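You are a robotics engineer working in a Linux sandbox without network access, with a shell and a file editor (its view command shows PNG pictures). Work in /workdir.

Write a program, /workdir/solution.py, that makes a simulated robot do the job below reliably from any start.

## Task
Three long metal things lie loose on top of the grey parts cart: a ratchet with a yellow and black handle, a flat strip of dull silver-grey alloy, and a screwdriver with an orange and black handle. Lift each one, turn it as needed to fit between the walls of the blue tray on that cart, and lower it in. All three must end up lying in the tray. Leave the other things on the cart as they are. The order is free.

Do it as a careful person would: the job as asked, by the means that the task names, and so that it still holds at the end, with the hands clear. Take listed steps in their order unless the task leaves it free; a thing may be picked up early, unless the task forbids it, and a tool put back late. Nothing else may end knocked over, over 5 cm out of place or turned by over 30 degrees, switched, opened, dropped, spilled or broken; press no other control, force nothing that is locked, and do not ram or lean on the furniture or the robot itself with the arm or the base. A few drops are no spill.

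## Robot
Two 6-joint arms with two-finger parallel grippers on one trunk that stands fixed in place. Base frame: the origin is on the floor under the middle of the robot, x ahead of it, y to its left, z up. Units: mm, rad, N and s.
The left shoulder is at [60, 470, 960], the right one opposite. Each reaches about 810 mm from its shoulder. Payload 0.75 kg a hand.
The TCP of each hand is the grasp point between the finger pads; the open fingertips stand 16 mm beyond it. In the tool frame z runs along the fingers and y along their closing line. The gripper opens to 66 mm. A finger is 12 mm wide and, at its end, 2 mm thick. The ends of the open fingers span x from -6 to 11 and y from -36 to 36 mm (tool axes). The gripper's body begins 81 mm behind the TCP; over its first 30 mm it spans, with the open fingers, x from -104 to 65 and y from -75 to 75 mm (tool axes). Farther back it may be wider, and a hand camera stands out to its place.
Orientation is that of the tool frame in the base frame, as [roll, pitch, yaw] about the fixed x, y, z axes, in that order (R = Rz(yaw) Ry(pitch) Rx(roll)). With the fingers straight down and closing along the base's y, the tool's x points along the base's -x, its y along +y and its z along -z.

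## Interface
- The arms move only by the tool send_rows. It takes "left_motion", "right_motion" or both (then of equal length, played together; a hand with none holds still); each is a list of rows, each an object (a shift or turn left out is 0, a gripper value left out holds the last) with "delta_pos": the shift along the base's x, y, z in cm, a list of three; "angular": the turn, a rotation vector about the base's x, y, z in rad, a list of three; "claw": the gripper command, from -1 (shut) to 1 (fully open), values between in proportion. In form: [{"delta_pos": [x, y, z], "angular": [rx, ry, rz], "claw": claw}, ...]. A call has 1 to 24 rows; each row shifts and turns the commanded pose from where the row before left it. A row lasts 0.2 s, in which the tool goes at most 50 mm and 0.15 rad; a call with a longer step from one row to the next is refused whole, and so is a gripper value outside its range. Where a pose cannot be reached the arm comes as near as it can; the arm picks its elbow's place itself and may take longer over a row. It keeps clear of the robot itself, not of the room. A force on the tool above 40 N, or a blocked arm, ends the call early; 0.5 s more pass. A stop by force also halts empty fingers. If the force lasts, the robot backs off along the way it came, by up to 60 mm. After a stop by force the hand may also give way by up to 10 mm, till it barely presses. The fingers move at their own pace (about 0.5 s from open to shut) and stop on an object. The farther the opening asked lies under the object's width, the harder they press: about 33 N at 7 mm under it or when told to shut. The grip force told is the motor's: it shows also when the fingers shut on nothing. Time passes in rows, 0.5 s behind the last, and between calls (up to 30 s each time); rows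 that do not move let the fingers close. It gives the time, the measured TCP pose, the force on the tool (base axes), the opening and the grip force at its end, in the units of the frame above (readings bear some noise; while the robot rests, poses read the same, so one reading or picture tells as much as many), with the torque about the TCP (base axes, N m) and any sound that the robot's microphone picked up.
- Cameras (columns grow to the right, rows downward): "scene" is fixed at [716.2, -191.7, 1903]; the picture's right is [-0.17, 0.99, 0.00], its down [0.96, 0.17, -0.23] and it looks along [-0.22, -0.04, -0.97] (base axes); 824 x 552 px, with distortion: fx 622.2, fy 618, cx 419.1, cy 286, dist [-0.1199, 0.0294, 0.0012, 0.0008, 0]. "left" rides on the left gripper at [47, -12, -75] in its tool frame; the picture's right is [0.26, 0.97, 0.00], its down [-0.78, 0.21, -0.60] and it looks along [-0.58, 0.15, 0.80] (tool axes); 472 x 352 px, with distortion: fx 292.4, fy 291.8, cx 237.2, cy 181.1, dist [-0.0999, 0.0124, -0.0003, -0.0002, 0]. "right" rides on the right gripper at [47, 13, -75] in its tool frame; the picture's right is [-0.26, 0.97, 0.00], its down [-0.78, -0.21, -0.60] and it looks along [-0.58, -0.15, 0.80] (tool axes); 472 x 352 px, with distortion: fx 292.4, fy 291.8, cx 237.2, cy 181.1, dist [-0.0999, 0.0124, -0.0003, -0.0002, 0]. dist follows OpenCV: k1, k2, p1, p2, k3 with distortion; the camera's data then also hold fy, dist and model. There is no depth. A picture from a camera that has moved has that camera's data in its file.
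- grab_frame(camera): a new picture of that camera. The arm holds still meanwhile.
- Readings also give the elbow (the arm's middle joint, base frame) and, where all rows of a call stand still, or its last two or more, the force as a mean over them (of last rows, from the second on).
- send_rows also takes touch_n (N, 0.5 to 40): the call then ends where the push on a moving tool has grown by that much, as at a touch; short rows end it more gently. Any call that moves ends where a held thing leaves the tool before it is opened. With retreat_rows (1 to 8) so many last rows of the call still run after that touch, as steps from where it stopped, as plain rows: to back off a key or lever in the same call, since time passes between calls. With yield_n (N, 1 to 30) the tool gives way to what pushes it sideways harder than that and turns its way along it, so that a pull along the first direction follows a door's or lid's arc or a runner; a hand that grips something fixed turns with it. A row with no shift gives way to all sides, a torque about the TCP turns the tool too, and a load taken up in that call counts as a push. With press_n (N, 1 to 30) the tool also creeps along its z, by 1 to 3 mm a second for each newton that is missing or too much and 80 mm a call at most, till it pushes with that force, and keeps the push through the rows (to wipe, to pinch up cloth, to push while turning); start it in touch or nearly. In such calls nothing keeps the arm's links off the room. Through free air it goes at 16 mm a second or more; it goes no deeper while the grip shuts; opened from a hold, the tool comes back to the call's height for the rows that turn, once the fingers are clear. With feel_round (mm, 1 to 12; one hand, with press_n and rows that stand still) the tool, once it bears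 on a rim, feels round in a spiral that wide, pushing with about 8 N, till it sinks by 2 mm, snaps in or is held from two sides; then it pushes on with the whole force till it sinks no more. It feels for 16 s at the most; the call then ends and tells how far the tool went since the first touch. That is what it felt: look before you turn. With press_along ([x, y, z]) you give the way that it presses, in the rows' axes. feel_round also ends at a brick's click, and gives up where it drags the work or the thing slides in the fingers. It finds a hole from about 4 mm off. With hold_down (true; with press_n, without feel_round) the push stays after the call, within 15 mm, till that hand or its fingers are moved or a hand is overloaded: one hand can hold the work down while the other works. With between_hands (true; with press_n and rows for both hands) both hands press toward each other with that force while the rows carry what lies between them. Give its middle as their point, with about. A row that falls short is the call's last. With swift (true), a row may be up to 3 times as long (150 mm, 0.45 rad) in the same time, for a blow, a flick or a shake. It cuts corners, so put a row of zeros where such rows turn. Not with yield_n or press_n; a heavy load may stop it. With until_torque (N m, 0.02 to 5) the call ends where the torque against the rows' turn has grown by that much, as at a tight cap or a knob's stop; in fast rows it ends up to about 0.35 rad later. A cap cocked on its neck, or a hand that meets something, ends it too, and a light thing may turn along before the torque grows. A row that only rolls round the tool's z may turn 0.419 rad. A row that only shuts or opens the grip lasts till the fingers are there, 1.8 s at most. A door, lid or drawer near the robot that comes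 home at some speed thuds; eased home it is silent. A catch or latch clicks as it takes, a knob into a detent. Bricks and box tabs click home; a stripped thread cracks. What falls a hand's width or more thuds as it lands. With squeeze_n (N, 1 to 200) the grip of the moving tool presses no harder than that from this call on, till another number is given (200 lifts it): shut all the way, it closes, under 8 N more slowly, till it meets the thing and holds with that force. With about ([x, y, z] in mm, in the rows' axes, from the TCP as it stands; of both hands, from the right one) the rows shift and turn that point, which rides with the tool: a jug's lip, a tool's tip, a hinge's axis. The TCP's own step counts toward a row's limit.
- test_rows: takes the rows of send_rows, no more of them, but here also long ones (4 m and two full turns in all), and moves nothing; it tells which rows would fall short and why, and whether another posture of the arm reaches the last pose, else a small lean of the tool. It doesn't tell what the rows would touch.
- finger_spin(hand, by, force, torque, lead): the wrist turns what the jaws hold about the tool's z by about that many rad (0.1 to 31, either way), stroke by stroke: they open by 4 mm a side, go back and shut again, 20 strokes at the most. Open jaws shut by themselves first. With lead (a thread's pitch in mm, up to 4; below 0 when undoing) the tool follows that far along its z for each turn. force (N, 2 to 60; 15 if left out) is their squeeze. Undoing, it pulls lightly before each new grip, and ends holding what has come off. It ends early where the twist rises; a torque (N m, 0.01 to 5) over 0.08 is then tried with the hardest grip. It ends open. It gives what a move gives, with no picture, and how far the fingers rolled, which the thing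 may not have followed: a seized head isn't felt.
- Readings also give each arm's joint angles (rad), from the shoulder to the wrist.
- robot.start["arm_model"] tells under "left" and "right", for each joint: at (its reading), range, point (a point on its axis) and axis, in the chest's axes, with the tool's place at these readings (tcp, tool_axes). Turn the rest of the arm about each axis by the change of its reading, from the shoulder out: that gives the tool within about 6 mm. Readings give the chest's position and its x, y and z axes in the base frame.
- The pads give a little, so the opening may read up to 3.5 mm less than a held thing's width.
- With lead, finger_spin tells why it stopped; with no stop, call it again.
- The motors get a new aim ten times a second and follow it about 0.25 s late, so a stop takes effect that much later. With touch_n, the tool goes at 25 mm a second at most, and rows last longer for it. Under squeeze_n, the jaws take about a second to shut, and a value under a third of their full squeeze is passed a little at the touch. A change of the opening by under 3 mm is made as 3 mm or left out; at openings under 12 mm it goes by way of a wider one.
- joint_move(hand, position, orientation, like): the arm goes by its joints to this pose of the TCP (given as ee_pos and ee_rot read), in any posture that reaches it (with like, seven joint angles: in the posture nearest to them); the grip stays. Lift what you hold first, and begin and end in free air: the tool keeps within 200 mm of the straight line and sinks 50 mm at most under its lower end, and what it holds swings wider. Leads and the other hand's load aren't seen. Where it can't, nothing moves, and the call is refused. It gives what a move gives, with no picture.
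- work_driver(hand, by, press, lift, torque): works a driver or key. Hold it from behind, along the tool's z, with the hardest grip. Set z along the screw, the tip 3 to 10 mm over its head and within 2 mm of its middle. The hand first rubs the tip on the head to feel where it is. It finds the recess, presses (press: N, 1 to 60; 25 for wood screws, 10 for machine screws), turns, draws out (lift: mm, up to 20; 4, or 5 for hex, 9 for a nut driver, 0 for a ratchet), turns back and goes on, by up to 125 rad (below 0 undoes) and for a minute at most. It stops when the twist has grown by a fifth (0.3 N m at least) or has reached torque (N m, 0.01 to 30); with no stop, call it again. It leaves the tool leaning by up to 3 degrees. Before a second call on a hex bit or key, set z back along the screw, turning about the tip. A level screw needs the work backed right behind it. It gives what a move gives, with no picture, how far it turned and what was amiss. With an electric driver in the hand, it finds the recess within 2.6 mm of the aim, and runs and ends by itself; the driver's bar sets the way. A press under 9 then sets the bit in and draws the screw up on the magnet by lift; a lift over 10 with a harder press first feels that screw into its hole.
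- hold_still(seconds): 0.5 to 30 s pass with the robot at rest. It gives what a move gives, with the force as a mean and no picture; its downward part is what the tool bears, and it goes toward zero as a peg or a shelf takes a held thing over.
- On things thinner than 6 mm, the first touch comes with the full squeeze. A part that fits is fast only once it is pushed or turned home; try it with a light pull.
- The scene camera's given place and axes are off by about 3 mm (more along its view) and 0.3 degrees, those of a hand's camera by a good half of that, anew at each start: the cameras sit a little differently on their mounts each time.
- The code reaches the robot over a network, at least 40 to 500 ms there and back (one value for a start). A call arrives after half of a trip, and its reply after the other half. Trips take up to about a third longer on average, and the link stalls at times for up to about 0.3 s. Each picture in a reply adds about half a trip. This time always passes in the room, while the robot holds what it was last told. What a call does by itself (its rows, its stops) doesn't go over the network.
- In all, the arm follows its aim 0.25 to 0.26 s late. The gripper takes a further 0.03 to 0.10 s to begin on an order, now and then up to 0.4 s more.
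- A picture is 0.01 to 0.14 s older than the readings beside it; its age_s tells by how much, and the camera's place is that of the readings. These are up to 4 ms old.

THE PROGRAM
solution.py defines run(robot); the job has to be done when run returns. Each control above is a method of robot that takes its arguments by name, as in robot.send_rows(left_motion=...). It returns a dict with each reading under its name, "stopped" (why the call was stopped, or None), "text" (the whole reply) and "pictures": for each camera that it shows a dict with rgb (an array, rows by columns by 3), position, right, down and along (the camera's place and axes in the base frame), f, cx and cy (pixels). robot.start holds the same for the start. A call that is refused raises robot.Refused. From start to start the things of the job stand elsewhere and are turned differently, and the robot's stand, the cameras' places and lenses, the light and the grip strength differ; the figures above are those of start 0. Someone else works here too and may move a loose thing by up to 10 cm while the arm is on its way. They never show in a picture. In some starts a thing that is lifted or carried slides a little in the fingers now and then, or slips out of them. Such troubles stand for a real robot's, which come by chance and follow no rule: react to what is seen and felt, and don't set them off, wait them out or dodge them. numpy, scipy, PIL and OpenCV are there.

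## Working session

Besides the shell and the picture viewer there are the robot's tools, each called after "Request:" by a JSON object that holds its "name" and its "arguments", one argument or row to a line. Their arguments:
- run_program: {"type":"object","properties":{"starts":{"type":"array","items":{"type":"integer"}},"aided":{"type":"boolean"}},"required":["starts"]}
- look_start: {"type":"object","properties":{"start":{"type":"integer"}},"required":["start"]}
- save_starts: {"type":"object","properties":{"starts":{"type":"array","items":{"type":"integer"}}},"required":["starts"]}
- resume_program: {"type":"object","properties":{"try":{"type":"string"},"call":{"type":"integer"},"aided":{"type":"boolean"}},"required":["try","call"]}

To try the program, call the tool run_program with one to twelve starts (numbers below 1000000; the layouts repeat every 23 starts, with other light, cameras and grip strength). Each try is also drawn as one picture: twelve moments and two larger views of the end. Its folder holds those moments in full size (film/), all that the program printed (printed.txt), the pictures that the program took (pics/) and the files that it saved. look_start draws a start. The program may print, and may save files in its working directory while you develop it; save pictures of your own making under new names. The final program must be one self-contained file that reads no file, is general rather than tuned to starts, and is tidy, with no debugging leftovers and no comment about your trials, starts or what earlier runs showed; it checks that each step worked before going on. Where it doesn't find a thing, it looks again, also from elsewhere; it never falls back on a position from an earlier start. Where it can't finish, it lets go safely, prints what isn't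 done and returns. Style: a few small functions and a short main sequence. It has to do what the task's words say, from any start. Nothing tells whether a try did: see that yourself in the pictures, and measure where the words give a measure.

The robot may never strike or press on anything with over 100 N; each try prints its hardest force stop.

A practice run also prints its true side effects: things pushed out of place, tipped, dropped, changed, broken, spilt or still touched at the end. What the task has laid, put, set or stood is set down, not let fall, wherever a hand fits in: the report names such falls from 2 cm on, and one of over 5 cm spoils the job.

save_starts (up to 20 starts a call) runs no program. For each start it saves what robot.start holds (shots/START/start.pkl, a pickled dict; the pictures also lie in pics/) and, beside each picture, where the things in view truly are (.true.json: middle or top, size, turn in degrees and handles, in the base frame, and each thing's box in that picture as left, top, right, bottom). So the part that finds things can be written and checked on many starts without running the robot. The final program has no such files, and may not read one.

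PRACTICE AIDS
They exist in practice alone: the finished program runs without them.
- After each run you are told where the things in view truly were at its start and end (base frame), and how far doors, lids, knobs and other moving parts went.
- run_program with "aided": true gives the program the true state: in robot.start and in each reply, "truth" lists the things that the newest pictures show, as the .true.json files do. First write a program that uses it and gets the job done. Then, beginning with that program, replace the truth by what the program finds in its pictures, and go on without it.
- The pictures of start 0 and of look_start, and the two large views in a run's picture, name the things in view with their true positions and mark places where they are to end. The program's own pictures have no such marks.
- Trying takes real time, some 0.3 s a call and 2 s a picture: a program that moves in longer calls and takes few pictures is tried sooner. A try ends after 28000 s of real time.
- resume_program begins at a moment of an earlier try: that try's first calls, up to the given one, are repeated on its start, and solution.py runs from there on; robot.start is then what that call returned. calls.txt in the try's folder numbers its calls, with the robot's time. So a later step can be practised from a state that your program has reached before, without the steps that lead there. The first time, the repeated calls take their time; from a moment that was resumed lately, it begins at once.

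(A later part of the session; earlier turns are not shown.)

```bash
cd /workdir && cat main.py && cat mk.sh && cat res.py
```

```text
# ---------------------------------------------------------------- the job

CARRY = 84  # how high a thing is carried over the cart's top
PRESS = 9   # how far below a thing's top the soft arm aims to press on it lightly
MAX_ATTEMPTS = 16


def lookouts(arms):
    """Yields views of the cart: from above, then from each hand at two places, then from above again."""
    yield arms['left'].look_from_above()
    for side, arm in arms.items():
        inward = -np.sign(SHOULDERS[side][1])
        for bearing in (0.35 * inward, 0.8 * inward):
            arm.steer(pose(SHOULDERS[side], (0, 0, bearing)) @ pose((480, 0, 130)) @ DOWNWARD, 35)
            yield arm.look()
        arm.park()
    yield arms['left'].look_from_above()


def survey(arms, order):
    """Maps the cart, the tray and the things. A thing may lie on those that come before it in this order."""
    world = {}
    for view in lookouts(arms):
        for name in [name for name in [*WALLS, *order] if name not in world]:
            area = (world['cart'], (320, 240)) if world else (AHEAD, AHEAD_SIZE)
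            place = find(view, name, *area)
            if place is None and name in WALLS:
                break
            if place is not None and name in THINGS:
                place = rested(world, name, slide(view, name, rested(world, name, place), 0)[0])
            if place is not None:
                world[name] = place
        if all(name in world for name in order):
            break
    for arm in arms.values():
        arm.park()
    return world


def follow_tray(view, world):
    """The map after a new look at the cart and the tray. Things go along with what they lie on."""
    motions = {'cart': np.eye(4), 'tray': np.eye(4)}
    for name in motions:
        place = find(view, name, world['cart'], (400, 320))
        if place is not None:
            reversed_ = place[:3, 0] @ world[name][:3, 0] < 0
            motions[name] = place @ pose(turn=(0, 0, np.pi * reversed_)) @ inv(world[name])
    return {name: motions.get(name, motions['tray' if in_tray(world, name) else 'cart']) @ place
            for name, place in world.items()}


def disturbed(arm, world, name):
    """Whether the scene camera shows that the tray has been moved, or the thing along its length."""
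    view = arm.look_from_above()
    along = (inv(world[name]) @ slide(view, name, world[name], 108)[0])[0, 3]
    return max(abs(along), norm(offset(world['tray'], follow_tray(view, world)['tray']))) > 14


def descend(arm, world, plan):
    """Comes down to just above a thing, looking at each stage. Returns the tool's pose at the thing, or None."""
    name, goal = plan.hold.name, world[plan.hold.name] @ plan.grasp
    arm.grip(plan.hold.opening)
    if not (arm.steer(raised(goal @ pose((0, 0, -90)), 20), 35) and arm.steer(goal @ pose((0, 0, -85)))):
        return None
    for drift, back, check in ((1, 55, False), (0.15, 32, False), (0.12, 16, True), (0.1, 12, False)):
        places, match = arm.locate(arm.look(), world, drift)
        if gone(name, match[name]):
            return None
        if (check or gone('tray', match['tray'])) and disturbed(arm, world, name):
            return None
        goal = places[name] @ plan.grasp
        if not arm.centre(goal @ pose((0, 0, -back))):
            return None
    return goal


def pinch(arm, hold, goal):
    """Shuts the fingers in stages, so that a miss shoves nothing aside. Returns whether they hold the thing."""
    # A rolled hand rests on its lower finger and has to follow it down as it shuts.
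    for sink, gap in ((0, hold.width + 3), (2 + 8 * abs(goal[2, 1]), max(hold.width - 9, 0))):
        if not arm.steer(raised(goal, -sink)) or offset(goal, arm.tool)[2] > 10:
            return False
        arm.grip(gap)
    if arm.gap < gap + 2:
        return False
    arm.grip(0)
    return arm.gap > 0.4 * hold.width


def pull(arm, start, motion, height):
    """Draws a thing over the cart's top, with the tool this far above its place at the thing."""
    return all([arm.steer(raised(start, height)) and arm.steer(raised(motion @ start, height)), arm.steer(motion @ start)])


def grasp_seen(view, tool, plan):
    """The grasp as the hand camera shows it. The held thing is then hidden from the view."""
    name, place = plan.hold.name, tool @ inv(plan.grasp)
    pivot = place @ pose((plan.grasp[0, 3], 0, 0))
    place = fit(view, {name: place}, pivot, np.diag([8, 1, 3, 0, 0.08, 0.04]), (50, 12)).places[name]
    view.hide(place, [part for _, part in BODIES[name].parts], 6)
    return inv(place) @ tool


def aim_at_berth(arm, world, plan, drift):
    """Looks at the tray and the held thing. Returns the map and the tool pose that lays the thing in its berth."""
    view, above = arm.look(), arm.look_from_above()
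    world, grasp = follow_tray(above, world), grasp_seen(view, arm.tool, plan)
    arm.locate(view, world, drift)
    place, match = slide(above, plan.hold.name, arm.tool @ inv(grasp), 24)
    if quality(match) > 0.5:
        grasp[:2, 3] = (inv(place) @ arm.tool)[:2, 3]
    return world, world['tray'] @ plan.berth @ displaced(plan.grasp, offset(plan.grasp, grasp) * (1, 1, 0, 0, 0, 1))


def put(arm, world, plan):
    """Lifts the pinched thing and lowers it into its berth, looking at each stage. Returns whether it got there."""
    if not arm.centre(raised(arm.tool, CARRY)):
        return False
    world = follow_tray(arm.look_from_above(), without(world, plan.hold.name))
    if not arm.steer(raised(world['tray'] @ plan.berth @ plan.grasp, CARRY), 25):
        return False
    for drift, height in ((1, 60), (0.15, 45), (0.12, 12)):
        world, goal = aim_at_berth(arm, world, plan, drift)
        miss = offset(goal, arm.tool)
        if norm(miss[:2]) > 12:
            arm.steer(raised(goal, miss[2]))
        if not arm.centre(raised(goal, height)) or arm.gap < 4:
            return False
    return arm.steer(raised(goal, -3))


def withdraw(arm):
    """Lets go, backs out along the fingers and parks."""
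    arm.grip(arm.gap + 8)
    arm.steer(raised(arm.tool @ pose((0, 0, -70)), 40), 12)
    arm.park()


def carry_out(arm, world, plan):
    """Returns whether the plan worked. A thing that does not go into the tray is laid back where it was."""
    name, goal = plan.hold.name, descend(arm, world, plan)
    if goal is None or plan.hold.width and not pinch(arm, plan.hold, goal) or disturbed(arm, world, name):
        return False
    origin, error = arm.tool, arm.error
    if plan.berth is None:
        return pull(arm, goal, plan.place @ inv(world[name]), 12 if plan.hold.width else -PRESS)
    if put(arm, world, plan):
        return True
    if arm.gap > 4:
        arm.steer(raised(arm.tool, origin[2, 3] + CARRY - arm.tool[2, 3]))
        arm.error = error
        arm.steer(raised(origin, CARRY), 25)
        arm.steer(origin)
    return False


def run(robot):
    """Plans and moves one thing at a time, and maps the cart anew after each, until all lie in the tray."""
    overhead = scene_mount(robot.start['pictures']['scene'])
    arms = {side: Arm(robot, side, overhead) for side in SHOULDERS}
    order, done, failed = list(THINGS), set(), []
    for arm in arms.values():
        arm.park()
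    world = survey(arms, order)
    for _ in range(MAX_ATTEMPTS):
        plan = plan_next(world, done, failed)
        if plan is None:
            break
        if not carry_out(arms[plan.side], world, plan):
            failed.append(plan)
        elif plan.berth is not None:
            done.add(plan.hold.name)
        withdraw(arms[plan.side])
        order.sort(key=lambda name: name == plan.hold.name)
        world = survey(arms, order)
        done = {name for name in done if in_tray(world, name) and lift_of(world, name) < TRAY_FLOOR + 3}
    for name in THINGS:
        if name not in done:
            print(f"Not done: the {name} was not {'laid down in the tray' if name in world else 'found'}.")
cat vision.py arm.py plan.py main.py > core.py
if [ "$1" = final ]; then cp core.py solution.py; else cat core.py model.py debug.py $1 > solution.py; fi

# ---- lab only: resumed tries
MAX_ATTEMPTS=3
wrap(None,'plan_next',None,lambda w,d,f:G.get('plan') or d.update(k for k in THINGS if in_tray(w,k)))
```

```bash
cd /workdir && cat plan.py && cat arm.py
```

```text
# ---------------------------------------------------------------- planning

# A stretch of a thing that can be pinched: its middle and half length along the thing, its width, the opening
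# to come with, how far the fingertips pass the thing's axis, and how far the hand may roll about that axis.
# A hold of no width is a light press of the shut fingers on the thing's top.
Hold = namedtuple('Hold', 'name middle leeway width opening bite roll')
LIFT_HOLDS = [Hold('strip', 0, 64, 31, 39, 3.5, 0.17), Hold('ratchet', 32, 6, 15, 28, 11, 0.8),
              Hold('screwdriver', -40, 6, 32, 42, 10, 0.8)]
PULL_HOLDS = [Hold('strip', 0, 100, 0, 0, -7, 0.6),
              Hold('ratchet', -60, 25, 30, 42, 9, 0.8), Hold('ratchet', 35, 22, 15, 28, 11, 0.8),
              Hold('screwdriver', -65, 22, 34, 44, 10, 0.8), Hold('screwdriver', 45, 30, 5, 20, 11, 0.8)]
WALLS = {'cart': (296.5, 216.5, 7, 32), 'tray': (128.5, 88.5, 3, 45)}  # half length and width, thickness, height
BLOCKS = {name: [(points.min(0), points.max(0)) for _, points in BODIES[name].parts] for name in THINGS}
TRAY_FLOOR = 4
LANES = (-46, 46, 0)  # across the tray, one for each thing
BOTH_WAYS = (0, np.pi)
HARD, HOPELESS = 55, 500  # costs at which a plan is put off, and given up

# The grasp is the tool's pose in the thing's frame, the berth the thing's pose in the tray's frame.
# A plan without a berth pulls the thing to the place from which it is to be lifted.
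Plan = namedtuple('Plan', 'hold side flip grasp place lane berth cost')


def clearance(points, world):
    """Each point's distance from the nearest thing or wall, negative beyond a wall as seen from the first point."""
    room = np.inf
    for name, place in world.items():
        x, y, z = np.moveaxis(apply(inv(place), points), -1, 0)
        if name in WALLS:
            half_x, half_y, thickness, height = WALLS[name]
            inside = np.minimum(half_x - abs(x), half_y - abs(y))
            side = 1 if name == 'cart' else np.sign(inside[..., :1])
            room = np.minimum(room, np.maximum(side * inside - thickness / 2, z - height))
        for low, high in BLOCKS.get(name, ()):
            room = np.minimum(room, np.max([low[0] - x, x - high[0], abs(y) - high[1], z - high[2]], 0))
    return room


def without(world, name):
    return {key: place for key, place in world.items() if key != name}


def over_tray(world, points):
    return (abs(apply(inv(world['tray']), points))[:, :2] < (131, 91)).all()


def in_tray(world, name):
    return name in world and all(over_tray(world, apply(world[name], part)) for _, part in BODIES[name].parts)


def lift_of(world, name):
    """How far a thing lies above its rest on the cart's top."""
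    return world[name][2, 3] - TOP - BODIES[name].rest


def rested(world, name, place):
    """How a thing seen at this place lies: level, or leaning on the walls and things that it crosses."""
    balance = next(hold.middle for hold in LIFT_HOLDS if hold.name == name)
    middle = apply(place, [(balance, 0, 0)])
    floor, yaw = TOP + TRAY_FLOOR * over_tray(world, middle), np.arctan2(place[1, 0], place[0, 0])
    level = pose((*middle[0, :2], floor + BODIES[name].rest), (0, 0, yaw)) @ pose((-balance, 0, 0))
    keel = [(x, 0, 1 - high[2]) for low, high in BLOCKS[name] for x in np.arange(low[0], high[0], 2)]
    if clearance(apply(level, [(balance, 0, 0)] + keel), world).min() > -8:
        return level
    lift, pitch = np.mgrid[0:50:2, -0.5:0.51:0.02].reshape(2, -1)
    places = level @ pose((balance, 0, lift), (0, pitch, 0)) @ pose((-balance, 0, 0))
    points = apply(places, keel)[:, :, None]
    blocked = np.minimum(clearance(points, world), points[..., 2] - floor).min((1, 2)) < 0
    return places[np.argmin(lift + abs(pitch) + 100 * blocked)]


def crowding(points, world, margin):
    """A cost that grows as the points come nearer to anything than the margin."""
    return norm(np.maximum(margin - clearance(points, world), 0), 8, axis=-1) ** 3 / (6 * margin)


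def hand_cost(world, hold, side, tool):
    """The cost of tool poses at a thing: a stretched arm, a wound-up wrist, a hand lying flat or near a wall."""
    stretch, _, twist = posture(side, raised(tool, 20))
    excess = [(stretch - 535) / 22, (stretch - 568) / 4, (abs(twist) - 2) / 0.3, (0.76 + tool[..., 2, 2]) / 0.025]
    edges = apply(tool, hand_edges(hold.opening))
    return (np.maximum(excess, 0) ** 3).sum(0) + crowding(edges, without(world, hold.name), 9)


def room_cost(world, name, place):
    """The cost of poses of a thing that lie near a wall or another thing."""
    edges = both_sides([(x, high[1], -20) for low, high in BLOCKS[name] for x in (low[0], high[0])])
    return crowding(apply(place, edges), without(world, name), 14) / 2


def grasp_for(hold, flip, choice):
    """Tool poses in a thing's frame; choice sets the place along it and the hand's pitch and roll."""
    along = hold.middle + hold.leeway * np.tanh(choice[0] / 2)
    pitch, roll = 0.3 * choice[1], hold.roll * np.tanh(choice[2] / 3)
    bite = np.minimum(hold.bite, (BODIES[hold.name].rest - hold.opening / 2 * abs(np.sin(roll))) / np.cos(roll))
    height = 16 * np.cos(pitch) + 6 * abs(np.sin(pitch)) - bite
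    return (pose((along, 0, 0), (0, 0, flip)) @ pose(turn=(roll, 0, 0))
            @ pose((0, 0, height), (0, -pitch, 0)) @ DOWNWARD)


def refined(draft, size, *options):
    """Yields the cheapest plan draft(choice, *option) for each set of options, by a shrinking random search."""
    for option in itertools.product(*options):
        rng, best = np.random.default_rng(0), np.zeros((size, 12))
        for spread in np.geomspace(1.2, 0.08, 12):
            choices = np.c_[best, np.repeat(best, 8, 1) + spread * rng.normal(size=(size, 96))]
            costs = draft(choices, *option).cost + (choices ** 2).sum(0)
            best = choices[:, costs.argsort()[:12]]
        yield draft(best[:, 0], *option)._replace(cost=costs.min())


def transfers(world, hold, lane, movable=False):
    """Plans to lift a thing into a lane of the tray: from where it lies or, if movable, from a handier place."""
    def draft(choice, side, flip, way):
        x, y, roll, pitch, yaw = (choice[3:8].T * (5, 5, 0.2, 0.025, 0.03)).T
        berth = pose((x, lane + y, TRAY_FLOOR + BODIES[name].rest), (0, 0, way + yaw)) @ pose(turn=(roll, pitch, 0))
        place = world[name] @ pose((25 * choice[8], 8 * choice[9], 0)) if movable else world[name]
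        grasp, goal = grasp_for(hold, flip, choice), world['tray'] @ berth
        cost = sum(hand_cost(world, hold, side, at @ grasp) for at in (place, goal)) + room_cost(world, name, goal)
        return Plan(hold, side, flip, grasp, place, lane, berth, cost + (movable and room_cost(world, name, place)))
    name = hold.name
    return refined(draft, 8 + 2 * movable, SHOULDERS, BOTH_WAYS, BOTH_WAYS)


def pulls(world, transfer):
    """Plans to pull a thing over the cart's top to the place where this transfer begins."""
    def draft(choice, hold, side, flip):
        grasp = grasp_for(hold, flip, choice)
        cost = np.maximum(*(hand_cost(world, hold, side, at @ grasp) for at in (world[name], transfer.place)))
        return Plan(hold, side, flip, grasp, transfer.place, None, None, cost + transfer.cost)
    name = transfer.hold.name
    return refined(draft, 3, [hold for hold in PULL_HOLDS if hold.name == name], SHOULDERS, BOTH_WAYS)


def best_plan(world, names, failed):
    """Shares out the lanes among these things. The hardest goes first, unless it is so hard that it needs room."""
    def cheapest(plans):
        """What has failed before costs more, above all if the thing still lies there."""
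        return min((plan._replace(cost=plan.cost + sum(5 + 10 * (norm(plan.place - other.place) < 12)
                                                       for other in failed if other[:3] == plan[:3]))
                    for plan in plans), key=cost)

    cost = attrgetter('cost')
    best = {(hold.name, lane): cheapest(transfers(world, hold, lane))
            for hold in LIFT_HOLDS if hold.name in names for lane in LANES}
    shares = [[best[pair] for pair in zip(names, lanes)] for lanes in itertools.permutations(LANES)]
    plans = []
    for plan in min(shares, key=lambda share: sum(map(cost, share))):
        if plan.cost > 45:
            plan = min(plan, cheapest(pulls(world, cheapest(transfers(world, plan.hold, plan.lane, True)))), key=cost)
        plans.append(plan)
    return max([plan for plan in plans if plan.cost < HARD] or [min(plans, key=cost)], key=cost)


def plan_next(world, done, failed):
    """The next plan, or None. What has slipped into the tray or onto something goes first, the topmost before all."""
    left = [name for name in world if name in THINGS and name not in done]
    level = [name for name in left if lift_of(world, name) < 1]
    groups = [[name] for name in reversed(left) if name not in level] + [level]
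    for names in sorted(filter(None, groups), key=lambda group: sum(plan.hold.name in group for plan in failed) // 4):
        plan = best_plan(world, names, failed)
        if plan.cost < (HARD if in_tray(world, plan.hold.name) else HOPELESS):
            return plan
    return None


# ---------------------------------------------------------------- arms

SHOULDERS = {'left': np.array([60.0, 470, 960]), 'right': np.array([60.0, -470, 960])}
ARM_LENGTH = 606   # shoulder to wrist, stretched
MAX_STRETCH = 578  # beyond it, the joints' friction reads as a force that stops the arm
HAND_LENGTH = 200  # wrist to TCP
SLACK = np.array([3, 22, 0, 9, 2.5, 4, 2.5]) / 1000  # by how much friction lets each joint trail
TOOL_ERROR = np.diag([7, 7, 6, 0.06, 0.06, 0.06])  # how far the tool usually lies from its readings
MAP_ERROR = np.array([1.5, 1.5, 1, 0.005, 0.005, 0.007])  # larger for a thing that leans
DOWNWARD = pose(turn=(0, np.pi, 0))


def both_sides(line, spacing=9):
    """Points along a broken line and along its mirror image in y."""
    points = np.vstack([np.linspace(a, b, 2 + int(norm(np.subtract(a, b)) / spacing)) for a, b in zip(line, line[1:])])
    return np.vstack([points, points * (1, -1, 1)])


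# The convex parts behind the fingers, in the tool frame: their rail, and a camera on either side.
HAND = [both_sides([(-20, 75, -105), (-20, 75, -81), (-20, 0, -81), (20, 0, -81), (20, 75, -81), (20, 75, -105)], 25),
        both_sides([(37, 25, -77), (62, 25, -77), (62, 25, -100)], 15),
        both_sides([(-20, 12, -103), (-104, 25, -103), (-110, 25, -135)], 20)]


def hand_edges(gap):
    """The outer edges of the open fingers and the hand, beginning at a fingertip."""
    tip, root = gap / 2 + 2, gap / 2 + 28
    return np.vstack([both_sides([(x, tip, 16), (back, root, -45)], 4) for x, back in ((-3, -20), (8, 27))] + HAND)


def wrist(tool):
    return tool[..., :3, 3] - HAND_LENGTH * tool[..., :3, 2]


def posture(side, tool):
    """For tool poses: the wrist's distance from the shoulder, the arm's bearing and the last joint's angle."""
    x, y, z = np.moveaxis(wrist(tool) - SHOULDERS[side], -1, 0)
    stretch, bearing = np.sqrt(x * x + y * y + z * z), np.arctan2(y, x)
    slope = np.arcsin(z / stretch) - np.arccos(np.minimum(stretch / ARM_LENGTH, 1))
    forearm = np.stack([np.cos(bearing), np.sin(bearing), np.tan(slope)], -1)
    twist = np.arctan2(-np.sum(forearm * tool[..., :3, 1], -1), -np.sum(forearm * tool[..., :3, 0], -1))
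    return stretch, bearing, twist


def within_reach(side, tool, reach):
    """The tool pose, leant about its TCP toward the shoulder until the wrist is within this reach."""
    axis = np.cross(SHOULDERS[side] - tool[:3, 3], tool[:3, 2])
    leant = [displaced(tool, np.r_[0, 0, 0, angle * axis / norm(axis)]) for angle in np.arange(0, 0.3, 0.004)]
    return next((each for each in leant if posture(side, each)[0] < reach), leant[-1])


def path(side, start, end, step):
    """Tool poses from start to end. The wrist goes straight and turns within its range."""
    spin = sum(posture(side, end)[1:]) - sum(posture(side, start)[1:])
    lean = offset(start, pose(turn=(0, 0, -spin)) @ end)[3:]
    shift = wrist(end) - wrist(start)
    count = int((norm(shift) + 300 * (abs(spin) + norm(lean))) / step) + 1
    return np.array([pose(wrist(start) + t * shift, (0, 0, t * spin)) @ pose(turn=t * lean) @ pose(-start[:3, 3])
                     @ start @ pose((0, 0, HAND_LENGTH)) for t in np.linspace(0, 1, count + 1)])


def jacobian(model, angles):
    """The tool's shift and turn for each joint's turn, at these joint angles."""
    frame, joints = np.eye(4), []
    for turn, point, axis in zip(angles - model['at'], np.array(model['point']), np.array(model['axis'])):
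        joints.append((apply(frame, [point])[0], frame[:3, :3] @ axis))
        frame = frame @ pose(point, turn * axis) @ pose(-point)
    tcp = apply(frame, [model['tcp']])[0]
    return np.array([np.r_[np.cross(axis, tcp - point), axis] for point, axis in joints]).T


def rows_for(change):
    """Rows that make this shift and turn in steps that the robot accepts."""
    parts = 1 + int(max(norm(change[:3]) / 45, norm(change[3:]) / 0.14))
    return parts * [{'delta_pos': (change[:3] / parts / 10).tolist(), 'angular': (change[3:] / parts).tolist()}]


class Arm:
    """One arm. Its joints trail their command, and the tool lies off the readings by an error that is seen."""

    def __init__(self, robot, side, overhead):
        self.robot, self.side, self.overhead, self.reply = robot, side, overhead, robot.start
        self.command, self.slack, self.reach = self.reading, np.zeros(7), MAX_STRETCH
        self.error, self.spread = np.zeros(6), np.zeros((6, 6))
        view = View(robot.start['pictures'][side])
        tips, match = settle(view, 'fingertips', self.reading, (2, 2, 2, 0, 0, 0), 25)
        self.mount = inv(tips) @ self.reading if seen('fingertips', match) else np.eye(4)

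    @property
    def reading(self):
        turn = Rotation.from_euler('xyz', self.reply[self.side + '_ee_rot']).as_rotvec()
        return pose(self.reply[self.side + '_ee_pos'], turn)

    @property
    def tool(self):
        return displaced(self.reading, self.error)

    @property
    def gap(self):
        return self.reply[self.side + '_finger_gap']

    def send(self, rows):
        """Returns whether the rows ran to their end."""
        try:
            self.reply = self.robot.send_rows(**{self.side + '_motion': rows})
        except self.robot.Refused:
            self.reply = {**self.reply, 'stopped': 'refused'}
        if self.reply['stopped']:
            self.command, self.slack = self.reading, np.zeros(7)
        return not self.reply['stopped']

    def grip(self, gap):
        self.send([{'claw': 2 * min(gap / FULL_GAP, 1) - 1}, {'delta_pos': [0, 0, 0]}])

    def follow(self, poses):
        """Leads the readings through these poses, allowing for sag and taking up the slack of joints that reverse."""
        model, angles = self.robot.start['arm_model'][self.side], np.array(self.reply[self.side + '_joint angles'])
        effect, rows = jacobian(model, angles), []
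        sag = offset(self.reading, self.command) - effect @ self.slack
        for here, there in zip(poses, poses[1:]):
            turns = np.linalg.pinv(effect) @ offset(here, there)
            angles, self.slack = angles + turns, np.clip(self.slack + 15 * turns, -SLACK, SLACK)
            effect = jacobian(model, angles)
            command = displaced(there, sag + effect @ self.slack)
            rows += rows_for(offset(self.command, command))
            self.command = command
        return all(self.send(rows[i:i + 24]) for i in range(0, len(rows), 24))

    def steer(self, target, step=8):
        """Moves the tool to the target and returns False if it is stopped. A stretched arm tries again more bent."""
        while True:
            end = within_reach(self.side, displaced(target, -self.error), self.reach)
            poses = path(self.side, self.reading, end, step)
            if self.follow(poses):
                return True
            stretch = min(posture(self.side, poses)[0].max(), self.reach)
            if 'force' not in self.reply['stopped'] or stretch < 560:
                return False
            self.reach = stretch - 10

    def centre(self, target):
        """Steers to the target and works off the miss. Returns False if something holds the hand up."""
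        for friction in (15, 8, 8):
            free = self.steer(target)
            miss = offset(target, self.tool)[:3]
            if not free or miss[2] > friction:
                return False
            if norm(miss / (1.5, 1.5, 8)) < 1:
                break
        return norm(miss) < 12

    def park(self):
        """Takes the hand out of the scene camera's and the other arm's way."""
        self.error, self.reach = np.zeros(6), MAX_STRETCH
        rest = pose((300, 0.9 * SHOULDERS[self.side][1], 1060)) @ DOWNWARD
        if norm(offset(self.tool, rest)[:3]) > 40:
            self.steer(rest, 40)

    def look(self):
        """The hand camera's view, without the fingers."""
        view = View(self.robot.grab_frame(camera=self.side)['pictures'][self.side])
        view.move(self.tool @ self.mount @ inv(self.reading))
        view.hide(self.tool, fingers(self.gap, 4), 4)
        return view

    def look_from_above(self):
        """The scene camera's view, without this hand and forearm."""
        view = View(self.robot.grab_frame(camera='scene')['pictures']['scene'])
        view.move(self.overhead)
        joint, elbow = slab(32, 32, (-20, 20), 32), self.reply[self.side + '_elbow']
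        view.hide(np.eye(4), [np.vstack([joint + elbow, joint + wrist(self.tool)])], 2)
        view.hide(self.tool, HAND + fingers(self.gap, 4) + [slab(25, 35, (-50, -HAND_LENGTH))], 2)
        return view

    def locate(self, view, world, drift):
        """Updates the tool's error, which may have drifted by this share, from the hand's view of the map."""
        spread = np.linalg.cholesky(self.spread @ self.spread.T + (drift * TOOL_ERROR) ** 2)
        plays = [MAP_ERROR * (1 + 12 * abs(place[2, 0])) for place in world.values()]
        found = fit(view, world, pose(self.tool[:3, 3]), spread, (15 + round(45 * drift), 15, 6), plays)
        self.error, self.spread = offset(self.reading, inv(found.motion) @ self.tool), found.spread
        view.move(inv(found.motion))
        return {name: inv(found.motion) @ found.places[name] for name in world}, found.match
```

```bash
cd /workdir && cat vision.py && cat debug.py && wc -l core.py && awk 'length>120 {print FILENAME": "FNR": "length}' vision.py arm.py plan.py main.py
```

```text
"""Puts the ratchet, the alloy strip and the screwdriver into the blue tray on the parts cart.

The scene camera maps the cart. A search over grasps and lanes of the tray finds what the arms
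can reach without touching a wall. The hand camera corrects the soft arm at each pick and place.
Units are mm and rad; a pose is a 4 x 4 matrix in the base frame.
"""
import itertools
from collections import namedtuple
from operator import attrgetter

import cv2
import numpy as np
from numpy.linalg import inv, norm
from scipy.fft import fft2, ifft2
from scipy.ndimage import gaussian_filter, gaussian_filter1d
from scipy.spatial.transform import Rotation

# ---------------------------------------------------------------- poses


def pose(position=(0, 0, 0), turn=(0, 0, 0)):
    """The pose with this position and rotation vector. Arrays among their numbers give a stack of poses."""
    numbers = np.stack(np.broadcast_arrays(*position, *turn), -1).astype(float)
    matrix = np.tile(np.eye(4), numbers.shape[:-1] + (1, 1))
    matrix[..., :3, :3] = Rotation.from_rotvec(numbers[..., 3:]).as_matrix()
    matrix[..., :3, 3] = numbers[..., :3]
    return matrix


def apply(matrix, points):
    return np.asarray(points) @ np.swapaxes(matrix[..., :3, :3], -1, -2) + matrix[..., None, :3, 3]


def offset(start, end):
    """The shift and the turn, in the base's axes, that lead from one pose to another."""
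    return np.r_[(end - start)[:3, 3], Rotation.from_matrix(end[:3, :3] @ start[:3, :3].T).as_rotvec()]


def displaced(start, change):
    """The pose to which such an offset leads."""
    return pose(start[:3, 3] + change[:3], change[3:]) @ pose(-start[:3, 3]) @ start


def raised(matrix, height):
    return pose((0, 0, height)) @ matrix


# ---------------------------------------------------------------- shapes

TOP = 788  # height of the cart's top
AHEAD, AHEAD_SIZE = pose((600, 0, TOP)), (500, 600)  # middle and half size of the area in which the cart is sought
FULL_GAP = 66  # between the open fingers


def slab(half_x, half_y, heights, radius=0.5):
    """The corners of an upright box with rounded sides."""
    angle = np.linspace(0, np.pi / 2, 4)
    return np.array([(sx * (half_x - radius + radius * np.cos(a)), sy * (half_y - radius + radius * np.sin(a)), z)
                     for sx in (-1, 1) for sy in (-1, 1) for a in angle for z in heights])


def rod(profile, flatness=1.0, squareness=2.0):
    """Points on a round body along x, given as (x, radius) pairs."""
    angle = np.linspace(0, 2 * np.pi, 16, endpoint=False)
    ring = np.c_[np.cos(angle), np.sin(angle)]
    ring /= norm(ring, squareness, axis=1, keepdims=True)
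    return np.array([(x, r * y, flatness * r * z) for x, r in profile for y, z in ring])


def fingers(gap, sections):
    """The corners of both fingers in the tool frame, from so many of their cross sections."""
    shape = [(16, (-1.7, 8), (0, 2.2)), (-15, (-11.4, 14.8), (2.3, 13.8)),
             (-42, (-20, 25), (4, 26)), (-65, (-23, 30), (6, 28))]
    return [np.array([(x, side * (gap / 2 + y), z) for z, xs, ys in shape[:sections] for x in xs for y in ys])
            for side in (-1, 1)]


# A body's x runs along it, and its origin rests that high over the cart's top. Its parts are convex, each with the
# cue by which its outline stands out in a picture. It counts as seen if the outlines of its key cue match well enough.
Body = namedtuple('Body', 'rest key enough parts')
BODIES = {
    'fingertips': Body(0, 'dark', 0.4, [('dark', finger) for finger in fingers(FULL_GAP, 2)]),
    'cart': Body(0, 'dark', 0.3, [('dark', slab(292.4, 212.5, [32])), ('edge', slab(300, 220, [32]))]),
    'tray': Body(0, 'blue', 0.3, [('blue', slab(130, 90, [44], 12)), ('blue', slab(129.5, 89.5, [2, 44], 12))]),
    'strip': Body(7, 'bright', 0.5, [('bright', slab(109, 14.7, [6.5]))]),
    'ratchet': Body(12, 'yellow', 0.22, [
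        ('yellow', rod([(-99.5, 6), (-96, 12), (-89, 15), (-78, 15)], 0.82, 3)),
        ('dark', rod([(-78, 15), (-45, 15), (-20, 11.5)], 0.82, 3)),
        ('yellow', rod([(-20, 11.5), (-5, 12.3), (2, 11), (5, 8)], 0.82, 3)),
        ('edge', rod([(5, 7.3), (68, 7.3)], 0.6)),
        ('edge', slab(17, 17, [-9, 8], 17) + (83, 0, 0))]),
    'screwdriver': Body(15, 'orange', 0.27, [
        ('orange', rod([(-102, 7), (-98, 14), (-91, 17), (-80, 17)], 0.9)),
        ('dark', rod([(-80, 17), (-50, 16.5), (-22, 12.3)], 0.9)),
        ('orange', rod([(-22, 12.3), (-9, 13.5), (-2, 12), (2, 8)], 0.9)),
        ('bright', rod([(2, 2.5), (89, 2.5)])),
        ('dark', rod([(89, 2.8), (102, 2.5)]))]),
}
THINGS = ('strip', 'ratchet', 'screwdriver')

# ---------------------------------------------------------------- seeing


class View:
    """A picture with its camera, and for each cue the direction of its edges as complex numbers."""

    def __init__(self, picture):
        self.picture = picture
        self.eye = np.asarray(picture['position'], float)
        self.axes = np.array([picture['right'], picture['down'], picture['along']], float)
        smooth = cv2.GaussianBlur(np.asarray(picture['rgb'], np.float32), (0, 0), 0.8)
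        r, g, b = (smooth + 12).transpose(2, 0, 1)
        light = cv2.GaussianBlur(np.maximum(r, b), (0, 0), 4)
        planes = {'bright': r, 'dark': -np.maximum(r, b), 'blue': np.maximum(b - 1.15 * r, 0),
                  'warm': np.maximum(r - 1.2 * b, 0)}
        self.edges = {}
        for cue, plane in planes.items():
            slope = (cv2.Sobel(plane, -1, 1, 0) + 1j * cv2.Sobel(plane, -1, 0, 1)) / 8
            self.edges[cue] = slope / np.hypot(cv2.dilate(abs(slope), np.ones((3, 3))), 0.025 * light)
        yellow = gaussian_filter(planes['warm'] ** 2 * (g - 0.53 * r - 0.47 * b), 2) > 0
        self.edges['yellow'], self.edges['orange'] = self.edges['warm'] * yellow, self.edges['warm'] * ~yellow
        doubled = self.edges['bright'] ** 2
        self.edges['edge'] = doubled - gaussian_filter(doubled, 5)
        self.visible = np.ones(r.shape, np.uint8)

    def move(self, motion):
        self.eye, self.axes = apply(motion, [self.eye])[0], self.axes @ motion[:3, :3].T

    def project(self, points):
        """Pixels as column + i row; nan for what is far out of view."""
        x, y, z = np.moveaxis((points - self.eye) @ self.axes.T, -1, 0)
        z = np.where(z > 0.65 * np.hypot(x, y), z, np.nan)
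        x, y, lens = x / z, y / z, self.picture
        k1, k2, p1, p2, k3 = lens.get('dist', np.zeros(5))
        rr = x * x + y * y
        gain = 1 + k1 * rr + k2 * rr ** 2 + k3 * rr ** 3
        column = lens['cx'] + lens['f'] * (x * gain + 2 * p1 * x * y + p2 * (rr + 2 * x * x))
        row = lens['cy'] + lens.get('fy', lens['f']) * (y * gain + 2 * p2 * x * y + p1 * (rr + 2 * y * y))
        return column + 1j * row

    def outline(self, points, spacing=3):
        """Samples of a convex part's outline: their places, pixels and inward normals."""
        rays = points - self.eye
        flat = (rays[:, :2] / np.maximum(-rays[:, 2:], 1)).astype(np.float32)
        ring = points[cv2.convexHull(flat, returnPoints=False)[:, 0]]
        ring = np.vstack([ring, ring[:1]])
        way = np.r_[0, np.cumsum(norm(np.diff(ring, axis=0), axis=1))]
        dense = np.stack([np.interp(np.arange(0, way[-1], 0.5), way, c) for c in ring.T], 1)
        pixels = self.project(dense)
        steps = np.nan_to_num(np.diff(pixels))
        keep = 1 + np.flatnonzero(np.diff(np.cumsum(abs(steps)) // spacing))
        return dense[keep], pixels[keep], -1j * steps[keep] / abs(steps[keep])

    def cover(self, points, margin):
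        """A mask that is 0 where a convex part, grown by margin pixels, hides what is behind it."""
        share = np.linspace(0, 0.5, 8)[:, None, None, None]
        pixels = self.project(points[:, None] * share + points * (1 - share)).ravel()
        pixels = pixels[np.isfinite(pixels)]
        mask = np.ones_like(self.visible)
        if len(pixels):
            cv2.fillConvexPoly(mask, cv2.convexHull(np.c_[pixels.real, pixels.imag].astype(np.int32)), 0)
        return (cv2.erode if margin > 0 else cv2.dilate)(mask, np.ones((2 * abs(margin) + 1,) * 2))

    def hide(self, place, parts, margin):
        for part in parts:
            self.visible &= self.cover(apply(place, part), margin)

    def outlines(self, poses):
        """Yields name, cue and outline samples of each part, as far as nothing hides them."""
        parts = [(name, cue, apply(place, points)) for name, place in poses.items()
                 for cue, points in BODIES[name].parts]
        free = self.visible.copy()
        for name, cue, points in sorted(parts, key=lambda p: (p[0] not in THINGS, norm(p[2].mean(0) - self.eye))):
            spots, pixels, normals = self.outline(points)
            shown = sample(free, pixels[None])[0] > 0 if len(spots) else []
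            if any(shown):
                yield name, cue, spots[shown], pixels[shown], normals[shown]
            if name in THINGS:
                free &= self.cover(points, -2)


def facing(cue, normals):
    """The cue 'edge' doubles its angles, so that it matches whichever side is the brighter."""
    return normals ** 2 if cue == 'edge' else normals


def sample(image, pixels):
    """An image's values at these pixels, 0 outside it."""
    if np.iscomplexobj(image):
        return sample(image.real, pixels) + 1j * sample(image.imag, pixels)
    return cv2.remap(np.ascontiguousarray(image), pixels.real.astype(np.float32),
                     pixels.imag.astype(np.float32), cv2.INTER_LINEAR)


def slide_onto_peaks(slopes, profiles, offsets, start):
    """The likeliest unit normal vector v for which each offset slopes @ (v - start) lies on a peak of its profile.

    Runs mean shift, coarse to fine, from many guesses at once. Returns v, its covariance and the values met.
    """
    each, size = np.arange(len(slopes)), len(start)
    nearest = lambda moves: np.rint(2 * (moves @ slopes.T - offsets[0])).astype(int).clip(0, len(offsets) - 1)
    products = (slopes[:, :, None] * slopes[:, None]).reshape(-1, size * size)
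    moves = np.random.default_rng(0).normal(size=(40 + len(offsets), size))
    for blur in np.r_[np.geomspace(offsets[-1] / 6, 1, 12), 1, 1, 1]:
        density, moment = (gaussian_filter1d(profiles ** 3 * factor, 2 * blur, mode='constant') + 1e-9
                           for factor in (1, offsets))
        density[:, [0, -1]] = moment[:, [0, -1]] = 1e-9
        index = nearest(moves)
        trust = 0.1 / blur ** 2 / (density[each, index] + 0.03)
        normal = ((trust * density[each, index]) @ products).reshape(-1, size, size) + np.eye(size)
        moves = np.linalg.solve(normal, ((trust * moment[each, index]) @ slopes - start)[..., None])[..., 0]
    best = np.argmax(0.1 * np.log(density[each, nearest(moves)] + 0.03).sum(1) - 0.5 * ((start + moves) ** 2).sum(1))
    return start + moves[best], inv(normal[best]), profiles[each, nearest(moves[best])]


Fit = namedtuple('Fit', 'motion spread places match')


def fit(view, poses, pivot, spread, reaches, plays=()):
    """Moves the bodies together, about the pivot's axes, until their outlines lie on the edges seen.

    spread is the root of the covariance of the three shifts and turns. Several bodies each have a play of their own.
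    There is one round for each reach, in pixels. The match tells how well each sample of a key outline fits (0 to 1).
    """
    def arrange(v):
        motion = pivot @ pose(*np.split(spread @ v[:6], 2)) @ inv(pivot)
        own = [pose(*np.split(play * six, 2)) for play, six in zip(plays, v[6:].reshape(-1, 6))] or [np.eye(4)]
        return motion, {name: motion @ poses[name] @ change for name, change in zip(poses, own)}

    v = np.zeros(6 + 6 * len(plays))
    for reach in reaches:
        offsets, places = np.arange(-reach, reach + 0.1, 0.5), arrange(v)[1]
        nudged = [arrange(v + nudge)[1] for nudge in 0.01 * np.eye(len(v))]
        owners, slopes, profiles = [''], [0 * v], [0 * offsets]
        for name, cue, spots, pixels, normals in view.outlines(places):
            edges = sample(view.edges[cue] * view.visible, pixels[:, None] + normals[:, None] * offsets)
            moved = view.project(apply([each[name] for each in nudged] @ inv(places[name]), spots))
            profiles += list((edges / facing(cue, normals[:, None])).real)
            slopes += list(np.nan_to_num((moved - pixels) / normals).real.T / 0.01)
            owners += [name if cue == BODIES[name].key else ''] * len(spots)
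        v, covariance, match = slide_onto_peaks(np.array(slopes), np.maximum(profiles, 0), offsets, v)
    motion, places = arrange(v)
    return Fit(motion, spread @ np.linalg.cholesky(covariance[:6, :6]), places,
               {name: match[np.array(owners) == name] for name in poses})


def quality(match):
    """The mean match of an outline, less if little of it is in view."""
    return match.sum() / max(20, len(match))


def seen(name, match):
    return quality(match) > BODIES[name].enough


def gone(name, match):
    """Whether enough of a thing's outline is in view to tell that it is not there."""
    return len(match) > 25 and quality(match) < 0.9 * BODIES[name].enough


def settle(view, name, place, spread, *reaches):
    """Fits one body about its own axes. Returns its pose and its match."""
    found = fit(view, {name: place}, place, np.diag(spread), reaches)
    return found.places[name], found.match[name]


def slide(view, name, place, span):
    """Fits a level body that may lie this far along its length from the pose. Returns its pose and its match."""
    def merit(found):
        return (found[1] - 0.45).sum() - norm(offset(place, found[0])[:3]) / 20

    return max((settle(view, name, place @ pose((shift, 0, 0)), (7, 7, 0, 0, 0, 0.02), 14, 5)
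                for shift in range(-span, span + 1, 12)), key=merit)


def from_above(view, frame, half_size, scale=2.5):
    """The view of the same camera turned straight down, cut to a rectangle on the cart's top."""
    right, down = frame[:3, 0], -frame[:3, 1]
    along, across = np.meshgrid(*(np.arange(-h, h, scale) for h in half_size))
    points = frame[:3, 3] + along[..., None] * right + across[..., None] * down
    pixels = np.nan_to_num(view.project(points))
    rows, columns = view.visible.shape
    rgb = sample(view.picture['rgb'], pixels.real.clip(0, columns - 1) + 1j * pixels.imag.clip(0, rows - 1))
    eye = (view.eye - points[0, 0]) / scale
    above = View({'rgb': rgb, 'position': view.eye, 'right': right, 'down': down, 'along': (0, 0, -1),
                  'f': eye[2], 'cx': eye @ right, 'cy': eye @ down})
    above.visible = sample(view.visible, pixels)
    return above, points


def find(view, name, frame, half_size):
    """Searches a rectangle for a body that lies level. Returns its pose, or None if nothing there matches."""
    body = BODIES[name]
    frame = raised(frame, body.rest)
    above, points = from_above(view, frame, half_size)
    spectra = {cue: fft2(above.edges[cue] * above.visible) * (2 if cue == body.key else 1) for cue, _ in body.parts}
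    red = above.picture['rgb'][..., 0].astype(float)
    shine = cv2.erode(red, np.ones((7, 7))).ravel() / np.median(red + 1)  # tells the strip from a gap of its width
    weight = np.clip(shine - 0.7, 0, 1) if name == 'strip' else np.ones(red.size)
    peaks = []
    for yaw in np.linspace(0, np.pi * (1 if name in ('cart', 'tray', 'strip') else 2), 128, endpoint=False):
        total = 0
        for cue, part in body.parts:
            _, pixels, normals = above.outline(apply(pose(frame[:3, 3], (0, 0, yaw)), part), 1)
            pixels = np.rint(pixels - above.project(frame[:3, 3]))
            stencil = np.zeros(red.shape, np.complex64)
            np.add.at(stencil, (pixels.imag.astype(int), pixels.real.astype(int)), facing(cue, normals))
            total += spectra[cue] * fft2(stencil).conj()
        total = weight * cv2.GaussianBlur(ifft2(total).real, (0, 0), 0.7).ravel()
        peaks.append((total.max(), total.argmax(), yaw))
    _, index, yaw = max(peaks)
    place, match = slide(view, name, pose(points.reshape(-1, 3)[index], (0, 0, yaw)), 108 * (name == 'strip'))
    return place if weight[index] > 0.35 and seen(name, match) else None


def scene_mount(picture):
    """How far the scene camera sits off its given place along its view, as the cart's size in its picture tells."""
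    view, best, depth = View(picture), 0.5, 0
    for height in (-7, 0, 7):
        place = find(view, 'cart', raised(AHEAD, height), AHEAD_SIZE)
        if place is not None:
            place, match = settle(view, 'cart', place, (3, 3, 8, 0, 0, 0.01), 6, 4)
            best, depth = max((best, depth), (quality(match), (TOP - place[2, 3]) / view.axes[2, 2]))
    return pose(depth * view.axes[2])


# ---- lab only
import pickle, time
np.set_printoptions(precision=1,suppress=True,linewidth=200)
N={'ratchet':'ratchet','parts tray':'tray','dull alloy trim strip':'strip','cross screwdriver':'screwdriver'}
G={'truth':{},'stage':None,'n':0}; LOG=[]; OUT=open('trace.txt','w')
def say(*a): print(*a,file=OUT,flush=True)
def f6(o): return '['+' '.join(f'{x:.1f}' for x in o[:3])+' | '+' '.join(f'{x:.1f}' for x in np.degrees(o[3:]))+']'
def wrap(owner,name,after=None,before=None):
    d=globals() if owner is None else None
    f=d[name] if d else getattr(owner,name)
    def g(*a,**k):
        if before: before(*a,**k)
        r=f(*a,**k)
        if after: after(r,*a,**k)
        return r
    if d: d[name]=g
    else: setattr(owner,name,g)
class Spy:
    def __init__(s,r): s.r=r; s.n=0; s.start=r.start; s.Refused=r.Refused; s.see(r.start); s.fill()
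    def fill(s):
        if 'left' in s.start.get('pictures',{}): return
        o=[{'claw':1},{'claw':1}]; st=s.r.send_rows(left_motion=o,right_motion=o)
        s.start={'arm_model':MODEL,**st,'pictures':{c:s.r.grab_frame(camera=c)['pictures'][c] for c in ('left','right','scene')}}
    def see(s,r):
        for x in r.get('truth') or []:
            n=N.get(x['name'])
            if n:
                v=(*x['centre'],x['yaw'],x['tilt'],*x['foot_top_z']); o=G['truth'].get(n); G['truth'][n]=v
                if o is None or abs(np.subtract(v,o)).max()>1:
                    t=G['truth'].get('tray',v); d=apply(inv(pose((*t[:2],TOP),(0,0,np.radians(t[3])))),[v[:3]])[0]
                    say(f'      TRUE {n} {v[:3]} uvz {d} yaw {v[3]-t[3] if n!="tray" else v[3]} tilt {v[4]} z {v[5]-TOP}..{v[6]-TOP}')
    def grab_frame(s,**k):
        r=s.r.grab_frame(**k); s.n+=1; G['n']=G['frame']=s.n; s.see(r); a=G.get('arm')
        LOG.append(dict(n=s.n,cam=k['camera'],truth=dict(G['truth']),world=dict(G.get('world') or {}),plan=G.get('plan'),stage=G.get('stage'),reply=a and {k:v for k,v in a.reply.items() if k not in('pictures','arm_model')},error=a and a.error.copy(),side=a and a.side))
        return r
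    def send_rows(s,**k):
        r=s.r.send_rows(**k); s.n+=1; G['n']=s.n; return r
def a_send(r,a,rows,**k):
    LOG.append(dict(n=G['n'],side=a.side,slack=a.slack,reading=a.reading,q=a.reply[a.side+'_joint angles'],rows=rows,F=a.reply[a.side+'_force'],M=a.reply[a.side+'_moment'],stage=G.get('stage'))); G['arm']=a; t=a.reply['text']; extra=[l for l in t.split('\n') if not l.startswith(('time','left_','right_','chest','stops so far')) and 'joints allow' not in l and l.strip()]
    say(f'    #{G["n"]} {a.side[0]} rows {len(rows)} z {a.tool[2,3]-TOP:.1f} slack {np.rint(a.slack[[0,1,3,5]]*1000)} F {np.array(a.reply[a.side+"_force"])} gap {a.gap} st {posture(a.side,a.reading)[0]:.0f}',k or '',' '.join(extra)[:300])
wrap(Arm,'send',a_send)
wrap(Arm,'steer',lambda r,a,t,*k:say('        want',f6(G['want']),'miss',f6(offset(t,a.tool))),lambda a,t,*k:G.update(want=offset(a.tool,t)))
def a_loc(r,a,v,w,d):
    next(e for e in LOG[::-1] if e.get('cam')==a.side).update(after=a.error.copy(),places=r[0])
    say(f'   locate #{G["n"]} err',f6(a.error),' '.join(f'{k[:3]} {quality(m):.2f}/{len(m)}' for k,m in r[1].items() if len(m)))
wrap(Arm,'locate',a_loc)
wrap(None,'slide',lambda r,v,n,p,sp:G['stage']=='pinch' and sp and say(f'   slide #{G["n"]} {n} {(inv(p)@r[0])[0,3]:.1f}'))
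wrap(None,'grasp_seen',lambda r,v,t,p:(next(e for e in LOG[::-1] if e.get('cam')==p.side).update(held=inv(r)),say(f'   inhand #{G["n"]}',f6(offset(p.grasp,r)))))
wrap(None,'slide',lambda r,v,n,p,sp:sp==24 and say('   scene fit',f6(offset(np.eye(4),inv(p)@r[0])),f'{quality(r[1]):.2f}/{len(r[1])}','at',(inv(G["world"]["tray"])@r[0])[:3,3]))
wrap(None,'follow_tray',lambda r,*a:G.update(world=r))
wrap(None,'find',lambda r,v,n,*a:r is None and both(f'  NOT FOUND #{G["n"]} {n}'))
def a_survey(r,*a):
    G.update(world=r)
    for n,p in r.items():
        if n in THINGS and 'tray' in r: p=inv(r['tray'])@p
        say(f'  find #{G["frame"]} {n} {p[:3,3]} {np.degrees(np.arctan2(p[1,0],p[0,0])):.1f} pitch {np.degrees(np.arcsin(p[2,0])):.0f}')
wrap(None,'survey',a_survey,lambda *a:G.update(stage='survey'))
def desc(W,p):
    n=p.hold.name; pull=p.berth is None; e=(inv(W[n])@p.place) if pull else p.berth
    o=f'{n[:5]} {p.cost:5.1f} {p.side[0]}{int(p.flip>0)} s{p.grasp[0,3]:4.0f} p{np.degrees(np.arcsin(p.grasp[0,2])):4.0f} {"PULL" if pull else "at"} {e[0,3]:3.0f} {e[1,3]:3.0f}'
    for P in (W[n],p.place if pull else W['tray']@p.berth):
        T=P@p.grasp; st,_,tw=posture(p.side,T); y=np.cross([0,0,1],P[:3,0])
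        o+=f' | st {st:3.0f} tw {np.degrees(tw):4.0f} r {np.degrees(np.arctan2(T[:3,2]@y,-T[2,2])):3.0f} c {clearance(apply(T,hand_edges(p.hold.opening)),without(W,n)).min():2.0f}'
    return o
def both(*a): say(*a); print(*a)
wrap(None,'plan_next',lambda r,w,*n:r and (G.update(plan=(tuple(r.hold),)+r[1:]),both(f'PLAN #{G["n"]}',desc(w,r))))
for n_ in ('pinch','put','pull'): wrap(None,n_,lambda r,*a,n_=n_:(say if r else both)(' ',n_,r,G['n']),lambda *a,n_=n_:G.update(stage=n_))
wrap(None,'descend',lambda r,*a:r is None and both('  descend False',G['n']),lambda *a:G.update(stage='pinch'))
wrap(None,'disturbed',lambda r,*a:r and both('  disturbed',G['n']))
run_=run
def run(robot):
    try: run_(Spy(robot))
    finally:
        pickle.dump(LOG,open('log.pkl','wb'))
855 core.py
main.py: 94: 123
```

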